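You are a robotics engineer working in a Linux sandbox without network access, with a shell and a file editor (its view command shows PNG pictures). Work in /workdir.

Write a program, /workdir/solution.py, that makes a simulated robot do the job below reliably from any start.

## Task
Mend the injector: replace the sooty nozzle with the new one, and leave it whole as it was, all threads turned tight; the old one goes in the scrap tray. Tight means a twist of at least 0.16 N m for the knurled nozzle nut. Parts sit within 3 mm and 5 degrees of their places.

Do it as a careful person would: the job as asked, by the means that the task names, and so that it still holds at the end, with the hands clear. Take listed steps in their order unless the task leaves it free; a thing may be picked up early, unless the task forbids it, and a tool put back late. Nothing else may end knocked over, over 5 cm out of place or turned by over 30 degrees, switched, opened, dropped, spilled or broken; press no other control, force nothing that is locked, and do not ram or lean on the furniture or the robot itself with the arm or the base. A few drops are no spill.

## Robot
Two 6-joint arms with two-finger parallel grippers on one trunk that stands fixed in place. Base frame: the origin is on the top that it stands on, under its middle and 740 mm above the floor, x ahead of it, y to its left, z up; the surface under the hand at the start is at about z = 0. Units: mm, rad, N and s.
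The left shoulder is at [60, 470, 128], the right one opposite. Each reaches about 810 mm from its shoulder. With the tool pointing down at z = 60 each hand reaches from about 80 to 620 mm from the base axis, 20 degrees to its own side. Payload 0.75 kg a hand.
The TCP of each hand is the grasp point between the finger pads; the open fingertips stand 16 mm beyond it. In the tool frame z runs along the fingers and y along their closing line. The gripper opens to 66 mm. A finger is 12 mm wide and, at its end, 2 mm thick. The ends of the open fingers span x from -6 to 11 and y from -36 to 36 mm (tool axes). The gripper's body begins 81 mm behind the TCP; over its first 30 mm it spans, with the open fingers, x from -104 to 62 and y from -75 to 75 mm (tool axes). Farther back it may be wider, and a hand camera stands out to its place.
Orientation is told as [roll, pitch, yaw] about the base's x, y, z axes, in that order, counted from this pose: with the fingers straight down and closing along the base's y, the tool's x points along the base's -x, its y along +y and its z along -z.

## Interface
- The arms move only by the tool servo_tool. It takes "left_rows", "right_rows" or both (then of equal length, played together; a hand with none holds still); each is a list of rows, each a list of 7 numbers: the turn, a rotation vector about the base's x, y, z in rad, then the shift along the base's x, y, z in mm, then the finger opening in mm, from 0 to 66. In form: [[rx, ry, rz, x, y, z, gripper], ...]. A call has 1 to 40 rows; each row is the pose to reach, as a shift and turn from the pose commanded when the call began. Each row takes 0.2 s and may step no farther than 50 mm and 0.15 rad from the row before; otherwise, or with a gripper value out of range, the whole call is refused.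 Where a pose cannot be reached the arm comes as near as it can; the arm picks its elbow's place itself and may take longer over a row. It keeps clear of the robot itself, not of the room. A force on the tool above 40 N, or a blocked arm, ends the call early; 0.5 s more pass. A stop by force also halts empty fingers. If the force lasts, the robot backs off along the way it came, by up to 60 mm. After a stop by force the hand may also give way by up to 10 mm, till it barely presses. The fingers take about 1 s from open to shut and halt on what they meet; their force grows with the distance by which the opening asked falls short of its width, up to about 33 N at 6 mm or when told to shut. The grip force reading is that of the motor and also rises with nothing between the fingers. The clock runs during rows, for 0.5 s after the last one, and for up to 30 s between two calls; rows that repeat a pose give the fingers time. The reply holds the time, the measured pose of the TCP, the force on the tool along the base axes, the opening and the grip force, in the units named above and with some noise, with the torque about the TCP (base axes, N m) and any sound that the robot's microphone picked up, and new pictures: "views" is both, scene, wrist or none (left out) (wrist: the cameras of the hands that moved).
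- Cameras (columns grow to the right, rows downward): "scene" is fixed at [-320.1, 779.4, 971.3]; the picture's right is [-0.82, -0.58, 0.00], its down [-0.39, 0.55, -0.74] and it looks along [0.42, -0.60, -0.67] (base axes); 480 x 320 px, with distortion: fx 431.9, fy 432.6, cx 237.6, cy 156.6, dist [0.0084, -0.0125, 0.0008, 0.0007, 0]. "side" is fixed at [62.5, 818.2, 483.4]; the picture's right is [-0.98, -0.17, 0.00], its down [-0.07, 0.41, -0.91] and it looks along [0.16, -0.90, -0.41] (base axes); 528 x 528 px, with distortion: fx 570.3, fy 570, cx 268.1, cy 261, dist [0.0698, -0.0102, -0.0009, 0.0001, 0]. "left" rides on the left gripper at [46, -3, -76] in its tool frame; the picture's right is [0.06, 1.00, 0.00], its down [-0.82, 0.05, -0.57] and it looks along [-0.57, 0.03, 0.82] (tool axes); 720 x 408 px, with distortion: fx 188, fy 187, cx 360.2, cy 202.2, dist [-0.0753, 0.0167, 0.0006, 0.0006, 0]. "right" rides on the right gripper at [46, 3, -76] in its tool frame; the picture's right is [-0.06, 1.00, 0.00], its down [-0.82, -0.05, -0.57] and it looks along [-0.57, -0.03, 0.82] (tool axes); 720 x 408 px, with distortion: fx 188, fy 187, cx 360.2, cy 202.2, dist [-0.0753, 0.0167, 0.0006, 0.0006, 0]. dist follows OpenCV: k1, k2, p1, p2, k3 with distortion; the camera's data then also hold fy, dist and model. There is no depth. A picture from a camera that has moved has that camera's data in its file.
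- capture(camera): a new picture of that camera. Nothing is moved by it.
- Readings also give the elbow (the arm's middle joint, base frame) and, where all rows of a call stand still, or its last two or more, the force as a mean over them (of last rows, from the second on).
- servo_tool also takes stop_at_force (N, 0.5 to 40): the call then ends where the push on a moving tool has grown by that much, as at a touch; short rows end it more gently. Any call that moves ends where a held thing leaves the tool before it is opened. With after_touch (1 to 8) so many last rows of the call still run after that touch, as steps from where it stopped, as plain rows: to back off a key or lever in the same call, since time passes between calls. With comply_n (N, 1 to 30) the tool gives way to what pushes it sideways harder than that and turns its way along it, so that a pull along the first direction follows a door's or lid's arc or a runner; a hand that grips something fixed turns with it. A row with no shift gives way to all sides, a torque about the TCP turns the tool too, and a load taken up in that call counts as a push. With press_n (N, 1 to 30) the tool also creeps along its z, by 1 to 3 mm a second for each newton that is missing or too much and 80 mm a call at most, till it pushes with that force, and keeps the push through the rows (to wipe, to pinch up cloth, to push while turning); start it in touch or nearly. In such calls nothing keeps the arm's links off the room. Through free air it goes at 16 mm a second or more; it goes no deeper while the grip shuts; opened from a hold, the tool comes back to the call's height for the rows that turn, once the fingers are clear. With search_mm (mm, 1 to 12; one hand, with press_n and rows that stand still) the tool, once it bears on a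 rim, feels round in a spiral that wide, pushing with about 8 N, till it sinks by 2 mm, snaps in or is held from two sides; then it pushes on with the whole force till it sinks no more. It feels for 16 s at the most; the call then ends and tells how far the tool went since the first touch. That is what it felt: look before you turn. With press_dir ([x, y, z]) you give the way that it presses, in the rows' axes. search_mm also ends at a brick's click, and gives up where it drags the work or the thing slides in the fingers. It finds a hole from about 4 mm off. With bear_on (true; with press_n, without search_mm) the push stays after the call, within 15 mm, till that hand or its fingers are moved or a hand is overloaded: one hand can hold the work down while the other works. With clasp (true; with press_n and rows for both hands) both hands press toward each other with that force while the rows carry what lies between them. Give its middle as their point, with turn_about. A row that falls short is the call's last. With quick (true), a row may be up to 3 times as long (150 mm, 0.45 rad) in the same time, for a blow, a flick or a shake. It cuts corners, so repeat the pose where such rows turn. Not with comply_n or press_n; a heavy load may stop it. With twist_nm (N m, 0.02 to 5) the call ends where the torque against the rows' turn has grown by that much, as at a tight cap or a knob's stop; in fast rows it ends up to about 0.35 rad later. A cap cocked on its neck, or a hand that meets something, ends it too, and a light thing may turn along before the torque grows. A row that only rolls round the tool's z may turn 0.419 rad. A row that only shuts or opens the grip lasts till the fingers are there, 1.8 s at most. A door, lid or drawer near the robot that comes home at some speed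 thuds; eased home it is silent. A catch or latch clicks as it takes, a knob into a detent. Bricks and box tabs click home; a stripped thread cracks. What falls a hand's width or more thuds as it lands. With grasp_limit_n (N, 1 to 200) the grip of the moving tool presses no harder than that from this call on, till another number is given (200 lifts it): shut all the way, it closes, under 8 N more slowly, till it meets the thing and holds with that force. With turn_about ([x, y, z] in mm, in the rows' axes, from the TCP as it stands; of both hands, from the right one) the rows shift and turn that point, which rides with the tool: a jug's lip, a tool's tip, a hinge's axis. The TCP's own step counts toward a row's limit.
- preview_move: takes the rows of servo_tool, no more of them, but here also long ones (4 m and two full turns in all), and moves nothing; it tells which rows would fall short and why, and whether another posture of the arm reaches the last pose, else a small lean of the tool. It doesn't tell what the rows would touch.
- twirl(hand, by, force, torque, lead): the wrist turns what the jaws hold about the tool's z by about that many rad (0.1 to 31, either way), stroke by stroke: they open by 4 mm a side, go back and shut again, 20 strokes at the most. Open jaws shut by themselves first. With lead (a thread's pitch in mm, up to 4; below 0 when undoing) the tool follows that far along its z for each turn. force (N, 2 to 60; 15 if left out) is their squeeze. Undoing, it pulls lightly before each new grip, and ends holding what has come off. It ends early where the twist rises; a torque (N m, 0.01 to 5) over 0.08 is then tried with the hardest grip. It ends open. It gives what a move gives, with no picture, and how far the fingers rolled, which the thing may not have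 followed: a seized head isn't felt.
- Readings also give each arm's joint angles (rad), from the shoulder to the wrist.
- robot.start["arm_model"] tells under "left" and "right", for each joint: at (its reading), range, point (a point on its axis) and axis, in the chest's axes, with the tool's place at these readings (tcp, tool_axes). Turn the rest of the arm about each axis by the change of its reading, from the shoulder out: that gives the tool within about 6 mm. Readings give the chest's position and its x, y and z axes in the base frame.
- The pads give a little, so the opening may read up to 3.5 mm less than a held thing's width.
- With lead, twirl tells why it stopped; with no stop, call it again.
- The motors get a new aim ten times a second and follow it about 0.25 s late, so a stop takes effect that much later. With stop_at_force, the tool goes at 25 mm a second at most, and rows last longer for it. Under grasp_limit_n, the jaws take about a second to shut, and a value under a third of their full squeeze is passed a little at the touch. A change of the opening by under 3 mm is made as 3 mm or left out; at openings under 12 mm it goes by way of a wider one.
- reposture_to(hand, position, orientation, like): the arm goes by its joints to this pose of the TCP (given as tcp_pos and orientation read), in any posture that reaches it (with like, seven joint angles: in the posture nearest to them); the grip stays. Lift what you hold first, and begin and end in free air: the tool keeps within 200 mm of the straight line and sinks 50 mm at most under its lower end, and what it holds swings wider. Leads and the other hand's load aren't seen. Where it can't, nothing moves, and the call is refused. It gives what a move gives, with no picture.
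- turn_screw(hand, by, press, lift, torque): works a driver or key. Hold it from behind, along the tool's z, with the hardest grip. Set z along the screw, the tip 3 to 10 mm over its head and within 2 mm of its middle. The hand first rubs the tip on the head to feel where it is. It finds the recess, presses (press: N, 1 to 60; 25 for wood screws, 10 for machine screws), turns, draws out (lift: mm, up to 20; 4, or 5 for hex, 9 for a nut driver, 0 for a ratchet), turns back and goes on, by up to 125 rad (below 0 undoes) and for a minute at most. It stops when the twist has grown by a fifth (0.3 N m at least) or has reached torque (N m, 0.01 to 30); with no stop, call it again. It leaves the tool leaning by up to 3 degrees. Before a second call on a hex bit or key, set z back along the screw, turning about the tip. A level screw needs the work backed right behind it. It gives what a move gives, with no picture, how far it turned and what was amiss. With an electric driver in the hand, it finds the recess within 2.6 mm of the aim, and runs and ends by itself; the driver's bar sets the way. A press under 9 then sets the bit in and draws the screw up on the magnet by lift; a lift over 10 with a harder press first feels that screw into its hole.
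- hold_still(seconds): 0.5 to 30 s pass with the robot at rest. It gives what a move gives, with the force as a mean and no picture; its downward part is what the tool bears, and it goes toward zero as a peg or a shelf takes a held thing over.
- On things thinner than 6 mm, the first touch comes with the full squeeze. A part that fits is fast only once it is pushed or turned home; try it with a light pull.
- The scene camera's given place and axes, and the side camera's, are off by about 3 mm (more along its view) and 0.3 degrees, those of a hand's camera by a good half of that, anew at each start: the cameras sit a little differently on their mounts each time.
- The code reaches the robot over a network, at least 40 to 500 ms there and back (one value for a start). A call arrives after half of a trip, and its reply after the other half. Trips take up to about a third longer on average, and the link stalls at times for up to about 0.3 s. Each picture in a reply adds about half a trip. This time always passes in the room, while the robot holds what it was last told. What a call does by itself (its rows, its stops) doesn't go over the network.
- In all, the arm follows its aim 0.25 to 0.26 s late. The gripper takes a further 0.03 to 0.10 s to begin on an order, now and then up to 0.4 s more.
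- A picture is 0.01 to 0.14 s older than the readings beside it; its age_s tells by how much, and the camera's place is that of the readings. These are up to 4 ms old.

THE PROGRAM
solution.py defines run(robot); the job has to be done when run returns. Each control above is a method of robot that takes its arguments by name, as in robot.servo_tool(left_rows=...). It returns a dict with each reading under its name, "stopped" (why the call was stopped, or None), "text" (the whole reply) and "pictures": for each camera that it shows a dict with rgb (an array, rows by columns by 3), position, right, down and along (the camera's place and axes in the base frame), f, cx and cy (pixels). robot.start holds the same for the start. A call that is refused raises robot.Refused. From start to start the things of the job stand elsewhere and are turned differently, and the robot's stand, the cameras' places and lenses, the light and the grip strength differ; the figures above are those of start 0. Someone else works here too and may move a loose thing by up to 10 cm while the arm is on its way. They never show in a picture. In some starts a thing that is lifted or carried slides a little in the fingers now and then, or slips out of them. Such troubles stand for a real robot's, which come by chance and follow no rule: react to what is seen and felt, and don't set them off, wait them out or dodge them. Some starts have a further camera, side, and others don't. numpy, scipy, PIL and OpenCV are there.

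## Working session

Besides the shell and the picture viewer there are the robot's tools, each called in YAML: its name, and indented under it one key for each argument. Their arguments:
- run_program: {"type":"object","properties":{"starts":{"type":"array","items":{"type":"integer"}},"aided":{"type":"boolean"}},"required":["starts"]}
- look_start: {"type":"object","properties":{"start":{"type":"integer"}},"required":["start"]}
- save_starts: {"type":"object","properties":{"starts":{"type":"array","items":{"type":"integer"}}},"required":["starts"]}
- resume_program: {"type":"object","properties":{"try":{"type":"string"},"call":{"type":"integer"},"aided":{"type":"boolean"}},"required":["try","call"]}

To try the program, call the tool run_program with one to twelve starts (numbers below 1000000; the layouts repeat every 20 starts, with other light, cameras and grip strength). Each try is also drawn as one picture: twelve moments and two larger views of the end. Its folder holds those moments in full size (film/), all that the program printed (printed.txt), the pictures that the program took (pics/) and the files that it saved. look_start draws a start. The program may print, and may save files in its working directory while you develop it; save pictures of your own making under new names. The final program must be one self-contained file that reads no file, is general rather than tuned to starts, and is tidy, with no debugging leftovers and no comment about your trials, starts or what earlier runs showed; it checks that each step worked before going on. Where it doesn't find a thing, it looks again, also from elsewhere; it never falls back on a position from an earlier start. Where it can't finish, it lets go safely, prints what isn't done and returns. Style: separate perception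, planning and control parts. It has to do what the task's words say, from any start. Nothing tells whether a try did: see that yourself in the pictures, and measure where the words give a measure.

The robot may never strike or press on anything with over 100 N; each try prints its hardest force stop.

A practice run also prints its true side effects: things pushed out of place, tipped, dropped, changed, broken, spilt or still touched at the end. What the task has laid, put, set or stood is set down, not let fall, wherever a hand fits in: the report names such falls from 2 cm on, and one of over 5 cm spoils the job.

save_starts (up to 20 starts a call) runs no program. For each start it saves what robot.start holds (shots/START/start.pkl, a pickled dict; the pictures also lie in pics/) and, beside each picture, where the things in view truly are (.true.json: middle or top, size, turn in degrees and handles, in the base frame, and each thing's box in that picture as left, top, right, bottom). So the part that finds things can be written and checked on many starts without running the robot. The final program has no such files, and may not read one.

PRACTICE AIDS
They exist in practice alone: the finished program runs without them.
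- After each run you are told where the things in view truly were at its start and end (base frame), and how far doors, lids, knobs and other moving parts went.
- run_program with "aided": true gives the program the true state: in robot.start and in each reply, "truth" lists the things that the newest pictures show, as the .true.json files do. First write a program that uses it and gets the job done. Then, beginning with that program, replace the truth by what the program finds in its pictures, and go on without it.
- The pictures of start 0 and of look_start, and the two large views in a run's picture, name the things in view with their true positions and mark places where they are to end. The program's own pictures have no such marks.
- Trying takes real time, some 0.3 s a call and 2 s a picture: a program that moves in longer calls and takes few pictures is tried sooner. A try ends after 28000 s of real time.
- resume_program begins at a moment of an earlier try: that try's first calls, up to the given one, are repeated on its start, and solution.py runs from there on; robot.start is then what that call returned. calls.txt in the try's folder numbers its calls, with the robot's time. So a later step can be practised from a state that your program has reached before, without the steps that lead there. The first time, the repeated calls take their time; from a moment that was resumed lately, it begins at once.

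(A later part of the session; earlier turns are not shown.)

```bash
cd /workdir && ls -R . | head -80 && cat src/00_head.py src/10_shapes.py
```

```text
.:
dev
pics
runs
shots
show.py
solution.py
src
start0
v

./dev:
an1.py
an2.py
an3.py
base.py
bundle.py
cal1.pkl
cal1.py
cal2.pkl
cal2.py
cal3.py
cal4.py
cal5.pkl
cal5.py
e1.py
e2.py
e3.py
kin.py
lib.py
vis0.py

./pics:

./runs:
002_start0
003_start0
004_start13
004_start15
004_start6

./runs/002_start0:
calls.txt
film
film.png
pics
printed.txt
solution.py

./runs/002_start0/film:
00_0s.png
01_6s.png
02_6s.png
03_12s.png
04_17s.png
05_17s.png
06_23s.png
07_23s.png
08_28s.png
09_33s.png
10_33s.png
11_37s.png

./runs/002_start0/pics:
000_left.json
000_left.png
000_right.json
000_right.png
000_scene.json
000_scene.png
000_side.json
000_side.png
004_right.json
004_right.png
008_right.json
008_right.png
011_right.json
011_right.png
017_right.json
"""Replace the sooty nozzle of the injector with the new one.

The program has three parts. Perception fits outline models of the vise, the
parts and the fingers to the pictures. Planning picks hands, places and paths.
Control moves the soft arms and carries out and checks each step.
Units are mm, rad, N and s; poses are given in the base frame.
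"""
import cv2
import numpy as np
from scipy.spatial.transform import Rotation


# --------------------------------------------------------------------------
# Geometry
# --------------------------------------------------------------------------

UP = np.array([0.0, 0.0, 1.0])
TOOL_DOWN = np.diag([-1.0, 1.0, -1.0])


def unit(v):
    return v / np.maximum(np.linalg.norm(v, axis=-1, keepdims=True), 1e-12)


def turn(rotvec):
    return Rotation.from_rotvec(np.array(rotvec, float)).as_matrix()


def rotvec(matrix):
    return Rotation.from_matrix(matrix).as_rotvec()


def turn_between(a, b):
    """The smallest turn that takes the direction a to the direction b."""
    axis = np.cross(a, b)
    if np.linalg.norm(axis) < 1e-9 and np.dot(a, b) < 0:
        return turn(np.pi * unit(np.cross(a, np.eye(3)[np.argmin(np.abs(a))])))
    return turn(unit(axis) * np.arctan2(np.linalg.norm(axis), np.dot(a, b)))


def angle_between(a, b):
    return float(np.arctan2(np.linalg.norm(np.cross(a, b)), np.dot(a, b)))


def wrap(angle):
    return (angle + np.pi) % (2 * np.pi) - np.pi


def skew(v):
    return np.array([[0, -v[2], v[1]], [v[2], 0, -v[0]], [-v[1], v[0], 0.0]])


def spread(tilt, shift):
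    """Covariance of a small motion (turn, shift) from its standard deviations."""
    return np.diag(np.r_[np.ones(3) * tilt, np.ones(3) * shift] ** 2)


class Pose:
    """A rigid placement: axes R (as columns) and origin p."""

    def __init__(self, R=None, p=(0, 0, 0)):
        self.R = np.eye(3) if R is None else np.array(R, float)
        self.p = np.array(p, float)

    def __matmul__(self, other):
        return Pose(self.R @ other.R, self.apply(other.p))

    @property
    def axis(self):
        return self.R[:, 2]

    def apply(self, points):
        return np.asarray(points, float) @ self.R.T + self.p

    def local(self, points):
        return (np.asarray(points, float) - self.p) @ self.R

    def inverse(self):
        return Pose(self.R.T, -self.p @ self.R)

    def nudged(self, motion):
        """Turned about its origin by motion[:3] and shifted by motion[3:]."""
        return Pose(turn(motion[:3]) @ self.R, self.p + motion[3:])

    def shifted(self, shift):
        return Pose(self.R, self.p + shift)

    def motion_to(self, other):
        return np.r_[rotvec(other.R @ self.R.T), other.p - self.p]


# --------------------------------------------------------------------------
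# Perception: shapes and their outlines
# --------------------------------------------------------------------------

# A cue mixes red, green and blue so that a shape is higher than what is behind it.
ANY = (0.0, 0.0, 0.0)
BLUE = (-1.0, 0.0, 1.0)
DARK = (-0.3, -0.5, -0.7)
BRIGHT = (0.9, 0.2, 0.0)
COPPER = (1.1, -1.2, -0.3)


class Outline:
    """Points on a contour, with tangent, outward normal, cue, weight and owner."""

    FIELDS = ("points", "tangents", "normals", "cues", "weights", "owners")

    def __init__(self, points, tangents, normals, cues=ANY, weights=1.0, owners=0):
        count = len(points)
        self.points = np.reshape(points, (count, 3))
        self.tangents = np.broadcast_to(tangents, (count, 3))
        self.normals = np.broadcast_to(normals, (count, 3))
        self.cues = np.broadcast_to(cues, (count, 3))
        self.weights = np.broadcast_to(weights, count)
        self.owners = np.broadcast_to(owners, count)

    def __len__(self):
        return len(self.points)

    def __getitem__(self, keep):
        return Outline(*(getattr(self, name)[keep] for name in self.FIELDS))

    @classmethod
    def join(cls, pieces):
        pieces = [cls(np.zeros((0, 3)), UP, UP)] + list(pieces)
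        return cls(*(np.concatenate([getattr(piece, name) for piece in pieces]) for name in cls.FIELDS))

    def styled(self, cues, weights, owners=0):
        return Outline(self.points, self.tangents, self.normals, cues, weights, owners)

    def placed(self, pose):
        return Outline(pose.apply(self.points), self.tangents @ pose.R.T, self.normals @ pose.R.T,
                       self.cues, self.weights, self.owners)


def midpoints(count):
    return (np.arange(count) + 0.5) / count


class Box:
    """An upright box with rounded edges."""

    def __init__(self, low, high, cue=ANY, weight=1.0, spacing=5.0, rounding=1.0):
        self.low, self.high = np.array(low, float), np.array(high, float)
        self.cue, self.weight, self.spacing, self.rounding = cue, weight, spacing, rounding

    def outline(self, eye):
        low, high = self.low + self.rounding, self.high - self.rounding
        pieces = []
        for a, b, c in ((0, 1, 2), (1, 2, 0), (2, 0, 1)):
            along = low[a] + (high[a] - low[a]) * (0.03 + 0.94 * midpoints(int((high[a] - low[a]) / self.spacing) + 1))
            for sign_b, sign_c in ((-1, -1), (-1, 1), (1, -1), (1, 1)):
                corner = np.where([sign_b > 0, sign_c > 0], high[[b, c]], low[[b, c]])
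                sight = corner - eye[[b, c]]
                normal = unit(np.array([-sight[1], sight[0]]))
                if normal[0] * sign_b * normal[1] * sign_c > 0:
                    normal *= np.sign(normal[0] * sign_b)
                    points, normals = np.zeros((len(along), 3)), np.zeros(3)
                    points[:, a], points[:, [b, c]] = along, corner + self.rounding * normal
                    normals[[b, c]] = normal
                    pieces.append(Outline(points, np.eye(3)[a], normals))
        return Outline.join(pieces)

    def hides(self, eye, points, margin):
        """Whether the box, grown sideways by the margin, lies between the eye and each point."""
        grow = np.array([margin, margin, min(margin, 0)])
        rays = points - eye + 1e-9
        ends = np.stack([(self.low - grow - eye) / rays, (self.high + grow - eye) / rays])
        enter, leave = ends.min(0).max(1), ends.max(0).min(1)
        return (enter < leave) & (enter < 1) & (leave > 0)


class Lathe:
    """A solid of revolution round z; its profile of (height, radius) runs from foot to top.

    Creases are the indices of profile corners whose rims show inside the silhouette.
    """

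    def __init__(self, profile, cue=ANY, weight=1.0, spacing=2.5, creases=(), centre=(0, 0)):
        self.profile = np.array(profile, float)
        self.cue, self.weight, self.spacing, self.creases = cue, weight, spacing, creases
        self.centre = np.r_[centre, 0.0]
        steps = np.diff(self.profile, axis=0)
        self.slopes = np.r_[-np.pi / 2, np.arctan2(-steps[:, 1], steps[:, 0]), np.pi / 2]

    def outline(self, eye):
        eye = eye - self.centre
        reach, bearing = max(np.hypot(*eye[:2]), 1e-6), np.arctan2(eye[1], eye[0])
        pieces = []
        for i, (height, radius) in enumerate(self.profile):
            pieces.append(self._rim(i, height, radius, reach, bearing, eye[2]))
            if i + 1 < len(self.profile):
                pieces += self._flanks(i, reach, bearing, eye[2])
        outline = Outline.join(pieces)
        outline.points += self.centre
        return outline

    def _rim(self, i, height, radius, reach, bearing, eye_height):
        offsets = (midpoints(max(8, int(2 * np.pi * radius / self.spacing))) - 0.5) * 2 * np.pi
        below, above = (np.cos(slope) * (reach * np.cos(offsets) - radius) + np.sin(slope) * (eye_height - height) > 0
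                       for slope in self.slopes[i:i + 2])
        shown = (below != above) & (self.slopes[i] < self.slopes[i + 1])
        if i in self.creases:
            shown |= below & above
        angles = bearing + offsets[shown]
        radial = np.c_[np.cos(angles), np.sin(angles), 0 * angles]
        slope = self.slopes[i:i + 2].mean()
        return Outline(radial * radius + UP * height, np.cross(UP, radial), radial * np.cos(slope) + UP * np.sin(slope))

    def _flanks(self, i, reach, bearing, eye_height):
        (z0, r0), (z1, r1), slope = self.profile[i], self.profile[i + 1], self.slopes[i + 1]
        cosine = (r0 + np.tan(slope) * (z0 - eye_height)) / reach
        if z1 - z0 < 1.5 or abs(cosine) > 0.98:
            return []
        pieces = []
        for angle in bearing + np.arccos(cosine) * np.array([-1, 1]):
            radial = np.array([np.cos(angle), np.sin(angle), 0])
            foot, top = radial * r0 + UP * z0, radial * r1 + UP * z1
            seen = np.linalg.norm(np.cross(top - foot, unit(
                np.array([reach * np.cos(bearing), reach * np.sin(bearing), eye_height]) - foot)))
            along = midpoints(int(seen / self.spacing) + 1)[:, None]
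            pieces.append(Outline(foot + along * (top - foot), unit(top - foot),
                                  radial * np.cos(slope) + UP * np.sin(slope)))
        return pieces

    def hides(self, eye, points, margin):
        """Whether the solid, grown sideways by the margin, lies between the eye and each point."""
        heights, radii = self.profile.T
        start, rays = eye - self.centre, points - eye + 1e-9
        flat = (rays[:, :2] ** 2).sum(1)
        nearest = -(rays[:, :2] @ start[:2]) / flat
        half = np.sqrt(np.maximum(nearest ** 2 - (start[:2] @ start[:2] - (radii.max() + margin) ** 2) / flat, 0))
        caps = (heights[[0, -1], None] + np.array([[0.2], [-0.2]]) - start[2]) / rays[:, 2]
        enter = np.maximum(np.maximum(nearest - half, caps.min(0)), 0)
        leave = np.minimum(np.minimum(nearest + half, caps.max(0)), 1)
        hidden = enter < leave
        along = enter[hidden, None] + (leave - enter)[hidden, None] * midpoints(24)
        probes = start + along[..., None] * rays[hidden, None]
        inside = np.hypot(probes[..., 0], probes[..., 1]) < np.interp(probes[..., 2], heights, radii) + margin
        hidden[hidden] = inside.any(1)
        return hidden

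    def raised(self, height):
        return Lathe(self.profile + [height, 0], self.cue, self.weight, self.spacing, self.creases, self.centre[:2])


class Model:
    """Shapes that move as one. Shapes without weight only hide the others."""

    def __init__(self, *shapes):
        self.shapes = shapes

    def __add__(self, other):
        return Model(*self.shapes, *other.shapes)

    def raised(self, height):
        return Model(*(shape.raised(height) for shape in self.shapes))

    def outline(self, eye):
        outline = Outline.join(shape.outline(eye).styled(shape.cue, shape.weight, i)
                               for i, shape in enumerate(self.shapes) if shape.weight > 0)
        short = outline.points + unit(eye - outline.points) * 0.8
        hidden = np.zeros(len(outline), bool)
        for i, shape in enumerate(self.shapes):
            margin = -0.3 if shape.weight > 0 else 0.5
            hidden |= shape.hides(eye, short, margin)
        return outline[~hidden]

    def hides(self, eye, points, margin):
        return np.any([shape.hides(eye, points, margin) for shape in self.shapes], axis=0)
```

```bash
cd /workdir && cat src/20_view.py dev/lib.py dev/kin.py dev/base.py
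```

```text
# --------------------------------------------------------------------------
# Perception: pictures and the fitting of models
# --------------------------------------------------------------------------

TABLE_COLOUR = np.array([0.75, 0.56, 0.42], np.float32)
WORK_AREA = np.array([[x, y, 0.0] for x in range(40, 441, 10) for y in range(-340, 341, 10)])
EDGE_CONTRAST = 0.04


def sample(image, pixels, mode=cv2.INTER_LINEAR):
    """The image's values at an array of pixels of shape (rows, columns, 2)."""
    return cv2.remap(image, np.ascontiguousarray(pixels, np.float32), None, mode, borderMode=cv2.BORDER_REPLICATE)


class View:
    """A picture with its camera's pose, its colours balanced on the table."""

    def __init__(self, picture, pose=None):
        self.rgb = np.asarray(picture["rgb"])
        self.focal = np.array([picture["f"], picture.get("fy", picture["f"])], float)
        self.centre = np.array([picture["cx"], picture["cy"]], float)
        self.dist = np.array(picture.get("dist", np.zeros(5)), float)
        self.pose = pose or self.given_pose(picture)
        self.free = np.ones(self.rgb.shape[:2], np.uint8)
        self.blockers = []
        self.image = self.rgb.astype(np.float32) * (TABLE_COLOUR / self._table_colour())
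        self._slopes = {}

    @staticmethod
    def given_pose(picture):
        axes = np.array([picture["right"], picture["down"], picture["along"]], float).T
        return Pose(Rotation.from_matrix(axes).as_matrix(), picture["position"])

    def _table_colour(self):
        pixels = self.project(WORK_AREA[self.sees(WORK_AREA)]).round().astype(int)
        colours = self.rgb[pixels[:, 1], pixels[:, 0]].astype(np.float32) + 1
        red, green, blue = colours.T
        wooden = (red > 1.12 * blue) & (red < 1.75 * green) & (green > blue) & (red > 0.5 * np.percentile(np.r_[red, 0], 75))
        if wooden.sum() < 20:
            return TABLE_COLOUR * max(float(np.percentile(self.rgb, 75)), 20.0) * 1.5
        return np.median(colours[wooden], axis=0)

    def project(self, points):
        local = self.pose.local(points)
        flat = np.clip(local[..., :2] / np.maximum(local[..., 2:], 1e-3), -4, 4)
        x, y = flat[..., 0], flat[..., 1]
        k1, k2, p1, p2, k3 = self.dist
        r2 = x * x + y * y
        gain = 1 + r2 * (k1 + r2 * (k2 + r2 * k3))
        bent = np.stack([x * gain + 2 * p1 * x * y + p2 * (r2 + 2 * x * x),
                         y * gain + p1 * (r2 + 2 * y * y) + 2 * p2 * x * y], -1)
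        return bent * self.focal + self.centre

    def rays(self, pixels):
        matrix = np.array([[self.focal[0], 0, self.centre[0]], [0, self.focal[1], self.centre[1]], [0, 0, 1]])
        flat = cv2.undistortPoints(np.reshape(pixels, (-1, 1, 2)).astype(float), matrix, self.dist)[:, 0]
        return unit(np.c_[flat, np.ones(len(flat))] @ self.pose.R.T)

    def on_level(self, pixels, height):
        """Where the rays of these pixels meet the level plane at this height."""
        rays = self.rays(pixels)
        return self.pose.p + rays * ((height - self.pose.p[2]) / np.minimum(rays[:, 2], -1e-3))[:, None]

    def sees(self, points):
        """Whether each point lies in the picture and is hidden by nothing known."""
        local, pixels = self.pose.local(points), self.project(points).round().astype(int)
        seen = np.hypot(local[:, 0], local[:, 1]) < 1.2 * local[:, 2] * np.hypot(*(self.centre / self.focal))
        seen &= (pixels >= 3).all(1) & (pixels < np.array(self.free.shape[::-1]) - 3).all(1)
        seen[seen] = self.free[pixels[seen, 1], pixels[seen, 0]] > 0
        for model, pose in self.blockers:
            seen &= ~model.hides(pose.local(self.pose.p), pose.local(points), 1.0)
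        return seen

    def slopes(self, blur):
        """The blurred image's slopes along the columns and the rows."""
        if blur not in self._slopes:
            smooth = cv2.GaussianBlur(self.image, (0, 0), blur)
            gain = np.hypot(blur, 1) / 2
            self._slopes[blur] = [cv2.Sobel(smooth, -1, dx, 1 - dx, ksize=1, scale=gain) for dx in (1, 0)]
        return self._slopes[blur]


def respond(slopes, cues):
    """The edge strength of colour slopes (..., points, 3) for each point's cue."""
    return np.where(cues.any(-1), (slopes * cues).sum(-1), 0.7 * np.linalg.norm(slopes, axis=-1))


class Trace:
    """A model's visible outline in a view, and how it moves there with the model."""

    def __init__(self, view, model, pose):
        outline = model.outline(pose.local(view.pose.p)).placed(pose)
        self.view, self.outline = view, outline[view.sees(outline.points)]
        points = self.outline.points
        self.pixels = view.project(points)
        by_shift = np.stack([view.project(points + 0.05 * e) - self.pixels for e in np.eye(3)], -1) / 0.05
        self.motion = np.concatenate([np.cross((points - pose.p)[:, None], by_shift), by_shift], -1)
        tangents = unit(np.einsum("nij,nj->ni", by_shift, self.outline.tangents))
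        normals = np.c_[tangents[:, 1], -tangents[:, 0]]
        outward = np.einsum("ni,nij,nj->n", normals, by_shift, self.outline.normals)
        self.normals = normals * np.where(outward < 0, -1, 1)[:, None]
        self.across = np.einsum("ni,nij->nj", self.normals, self.motion)

    def scores(self, motions, blur):
        """How well the outline lies on edges after each of these small motions."""
        pixels = self.pixels + (motions @ self.motion.reshape(-1, 6).T).reshape(len(motions), -1, 2)
        normals = self.normals.astype(np.float32)
        slopes = sum(sample(slope, pixels) * -normals[:, [i]] for i, slope in enumerate(self.view.slopes(blur)))
        strength = np.maximum(respond(slopes, self.outline.cues.astype(np.float32)), 0)
        return (strength / (strength + EDGE_CONTRAST)) @ self.outline.weights

    def edges(self, reach):
        """For each point, how far out the best edge within reach lies, and its strength."""
        steps = np.arange(-reach - 1, reach + 1.01, 0.5)
        line = self.pixels + steps[:, None, None] * self.normals
        sideways = self.normals[:, ::-1] * [1, -1]
        profile = sum(sample(self.view.image, line + k * sideways, cv2.INTER_CUBIC) for k in (-1, 0, 1)) / 3
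        strength = respond(profile[:-2] - profile[2:], self.outline.cues)
        before, here, after = strength[:-2], strength[1:-1], strength[2:]
        peaks = np.where((here >= before) & (here >= after), np.maximum(here, 0), 0)
        best = (peaks * np.exp(-0.5 * (steps[2:-2, None] / reach) ** 2)).argmax(0), np.arange(len(self.pixels))
        bend = np.minimum(before[best] - 2 * here[best] + after[best], -1e-9)
        return steps[2:-2][best[0]] + 0.25 * np.clip((before[best] - after[best]) / bend, -2, 2), peaks[best]


class Fit:
    """A model's fitted pose with its covariance, and the share of its outline that was found."""

    def __init__(self, pose, covariance, support=0.0, count=0, merit=-np.inf):
        self.pose, self.covariance = pose, covariance
        self.support, self.count, self.merit = support, count, merit


def refine(view, model, expected, covariance, pose=None, reaches=(3, 2, 2)):
    """Draw the model's outline onto the nearest edges, held to the expected pose by the covariance."""
    pose, stiffness = pose or expected, np.zeros((7, 7))
    stiffness[:6, :6], stiffness[6, 6] = np.linalg.inv(covariance), 1 / 0.15 ** 2
    for reach in reaches:
        trace = Trace(view, model, pose)
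        if len(trace.pixels) < 6:
            return Fit(expected, covariance)
        offsets, strength = trace.edges(reach)
        clear = np.clip(strength / EDGE_CONTRAST - 0.25, 0, 1)
        # The last unknown is a swelling of the whole outline, as blur and glare make it.
        effect = np.c_[trace.across, np.ones(len(offsets))]
        so_far, step = np.r_[expected.motion_to(pose), 0], np.zeros(7)
        for tolerance in np.geomspace(reach / 2, 0.5, 5):
            misses = offsets - effect @ step
            weights = trace.outline.weights * clear / (1 + (misses / tolerance) ** 2) ** 2 / 0.6 ** 2
            information = effect.T @ (effect * weights[:, None]) + stiffness
            step = np.linalg.solve(information, effect.T @ (weights * offsets) - stiffness @ so_far)
        pose = pose.nudged(step[:6])
    found = trace.outline.weights @ (clear * np.exp(-0.5 * ((offsets - effect @ step) / 0.6) ** 2))
    strain = (so_far + step) @ stiffness @ (so_far + step)
    return Fit(pose, np.linalg.inv(information)[:6, :6], found / trace.outline.weights.sum(), len(offsets),
               found - 0.5 * strain)


def search(view, model, expected, covariance, tries=3):
    """Find the model anywhere within the covariance: anneal random guesses, then refine the best."""
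    random = np.random.default_rng(0)
    trace = Trace(view, model, expected)
    if len(trace.pixels) < 6:
        return Fit(expected, covariance)
    root = np.linalg.cholesky(covariance)
    # Guesses are drawn along the directions in which the outline moves most and least.
    _, pixels_per_sigma, modes = np.linalg.svd(trace.motion.reshape(-1, 6) @ root, full_matrices=False)
    pixels_per_sigma /= np.sqrt(len(trace.pixels))
    to_motion = modes @ root.T
    fits = [refine(view, model, expected, covariance)]
    for _ in range(tries):
        guesses = random.normal(size=(1200 if pixels_per_sigma[0] > 3 else 300, 6)) * 1.2
        for blur, jitter in ((2.0, 2.0), (2.0, 1.4), (1.2, 1.0), (1.2, 0.7), (0.7, 0.5), (0.7, 0.0)):
            merits = trace.scores(guesses @ to_motion, blur) - 0.3 * (guesses ** 2).sum(1)
            best = guesses[np.argsort(-merits)[:30]]
            guesses = np.repeat(best, 10, axis=0)
            guesses += random.normal(size=guesses.shape) * np.minimum(jitter / (pixels_per_sigma + 1e-9), 0.5)
        fits.append(refine(view, model, expected, covariance, expected.nudged(best[0] @ to_motion)))
    return max(fits, key=lambda fit: fit.merit)
import glob,pickle,sys
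def load(*names,ns=None):
    ns={} if ns is None else ns
    for f in sorted(glob.glob('/workdir/src/*.py')):
        if not names or any(f.split('/')[-1].startswith(n) for n in names): exec(compile(open(f).read(),f,'exec'),ns)
    return ns
def overlay(ns,view,items,size=470,pad=10,flip=True):
    import cv2,numpy as np
    us=[ns['Trace'](view,m,p).pixels for m,p in items]
    u=np.concatenate(us)
    if len(u)==0: return np.zeros((size,size,3),np.uint8)
    c=(u.min(0)+u.max(0))/2; h=(u.max(0)-u.min(0)).max()/2+pad; z=size/(2*h)
    M=np.array([[z,0,size/2-c[0]*z],[0,z,size/2-c[1]*z]])
    im=cv2.warpAffine(np.clip(view.image[...,::-1]*255,0,255).astype(np.uint8),M,(size,size),flags=cv2.INTER_CUBIC)
    for k,u in enumerate(us):
        for q in u*z+M[:,2]: cv2.circle(im,(int(round(q[0])),int(round(q[1]))),1,[(0,255,0),(255,0,255),(255,255,0)][k%3],-1)
    return np.ascontiguousarray(im[::-1,::-1]) if flip else im
def sheet(ims,cols,path='/workdir/v/a.png',labels=None):
    import cv2,numpy as np
    ims=[np.ascontiguousarray(i) for i in ims]
    if labels:
        for i,l in zip(ims,labels): cv2.putText(i,str(l),(4,16),0,0.5,(0,0,0),3); cv2.putText(i,str(l),(4,16),0,0.5,(0,255,255),1)
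    ims=ims+[ims[0]*0]*(-len(ims)%cols)
    cv2.imwrite(path,np.vstack([np.hstack(ims[i:i+cols]) for i in range(0,len(ims),cols)]))
import numpy as np
from scipy.spatial.transform import Rotation as Rot
DOWN=np.diag([-1.,1.,-1.])
def rpy(r,p,y): return Rot.from_euler('xyz',[r,p,y]).as_matrix()@DOWN
J=[0,1,3,4,5,6]
class Kin:
    def __init__(s,start,hand):
        m=start['arm_model'][hand]
        c=np.array(start['chest position']); c=np.array([0,0,128.])
        s.at=np.array(m['at'])[J]; s.pt=np.array(m['point'])[J]+c; s.ax=np.array(m['axis'])[J]
        s.ax/=np.linalg.norm(s.ax,axis=1)[:,None]
        s.tcp=np.array(m['tcp'])+c; s.R0=Rot.from_matrix(np.array(m['tool_axes']).T).as_matrix()
        s.range=np.array(m['range'])[J]
    def fk(s,q):
        R=np.eye(3); t=np.zeros(3); A=[];P=[]
        for i in range(6):
            A.append(R@s.ax[i]); P.append(R@s.pt[i]+t)
            Ri=Rot.from_rotvec(s.ax[i]*(q[i]-s.at[i])).as_matrix()
            t=t+R@(s.pt[i]-Ri@s.pt[i]); R=R@Ri
        p=R@s.tcp+t; A=np.array(A);P=np.array(P)
        Jac=np.vstack([np.cross(A,p-P).T,A.T])
        return p,R@s.R0,Jac
    def ik(s,p,R,q):
        q=np.array(q,float)
        for i in range(30):
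            p0,R0,Jc=s.fk(q)
            e=np.r_[p-p0,Rot.from_matrix(R@R0.T).as_rotvec()]
            dq=np.linalg.solve(Jc,e); q+=dq*min(1,0.3/max(np.abs(dq).max(),1e-9))
            if np.abs(dq).max()<1e-7: break
        return q
import numpy as np, cv2, pickle, time
from scipy.spatial.transform import Rotation as Rot
np.set_printoptions(precision=3,suppress=True,linewidth=200)
DOWN=np.diag([-1.,1.,-1.])
def rpy(r,p,y): return Rot.from_euler('xyz',[r,p,y]).as_matrix()@DOWN
LOG=[]
def dump():
    pickle.dump(LOG,open('log.pkl','wb'))
class Arm:
    def __init__(s,robot,hand):
        s.robot=robot; s.hand=hand; s.take(robot.start); s.grip=min(66,s.gap)
        s.cp=s.pos.copy(); s.cR=s.R.copy()
    def take(s,r):
        h=s.hand; s.r=r
        s.pos=np.array(r[h+'_tcp_pos'],float); s.R=rpy(*r[h+'_orientation']); s.gap=r[h+'_finger_gap']
        s.F=np.array(r[h+'_force']); s.T=np.array(r[h+'_torque']); s.q=np.array(r[h+'_joint angles'])
        return r
    def rows(s,rows,**kw):
        r=s.take(s.robot.servo_tool(**{s.hand+'_rows':[[float(v) for v in r] for r in rows]},**kw))
        s.cp=s.cp+np.array(rows[-1][3:6]); s.cR=Rot.from_rotvec(rows[-1][:3]).as_matrix()@s.cR
        LOG.append(dict(kind='move',hand=s.hand,rows=rows,kw=kw,r=r,cp=s.cp,cR=s.cR))
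        return r
    def shift(s,d,rv=(0,0,0),grip=None,step=30,astep=0.12,hold=0,**kw):
        if grip is not None: s.grip=grip
        d=np.array(d,float); rv=np.array(rv,float)
        n=int(max(1,np.ceil(np.linalg.norm(d)/step),np.ceil(np.linalg.norm(rv)/astep)))
        rows=[list(rv*(i+1)/n)+list(d*(i+1)/n)+[s.grip] for i in range(n)]
        rows+=[rows[-1]]*hold
        return s.rows(rows,**kw)
    def goto(s,p,R=None,**kw):
        if R is None: R=s.cR
        return s.shift(np.array(p)-s.cp,Rot.from_matrix(R@s.cR.T).as_rotvec(),**kw)
    def log(s,t=''):
        print(t,s.hand,'t',s.r['time_s'],'pos',s.pos,'ori',s.r[s.hand+'_orientation'],'F',s.F,'T',s.T,'gap',s.gap,'gf',s.r[s.hand+'_gripper_force'],'stop',s.r['stopped'])
    def snap(s,cam=None,tag=''):
        cam=cam or s.hand
        r=s.robot.capture(camera=cam)
        LOG.append(dict(kind='snap',hand=s.hand,cam=cam,tag=tag,r=r,last=s.r))
        return r
def truth(r,name):
    for t in r['truth']:
        if t['name']==name: return t
```

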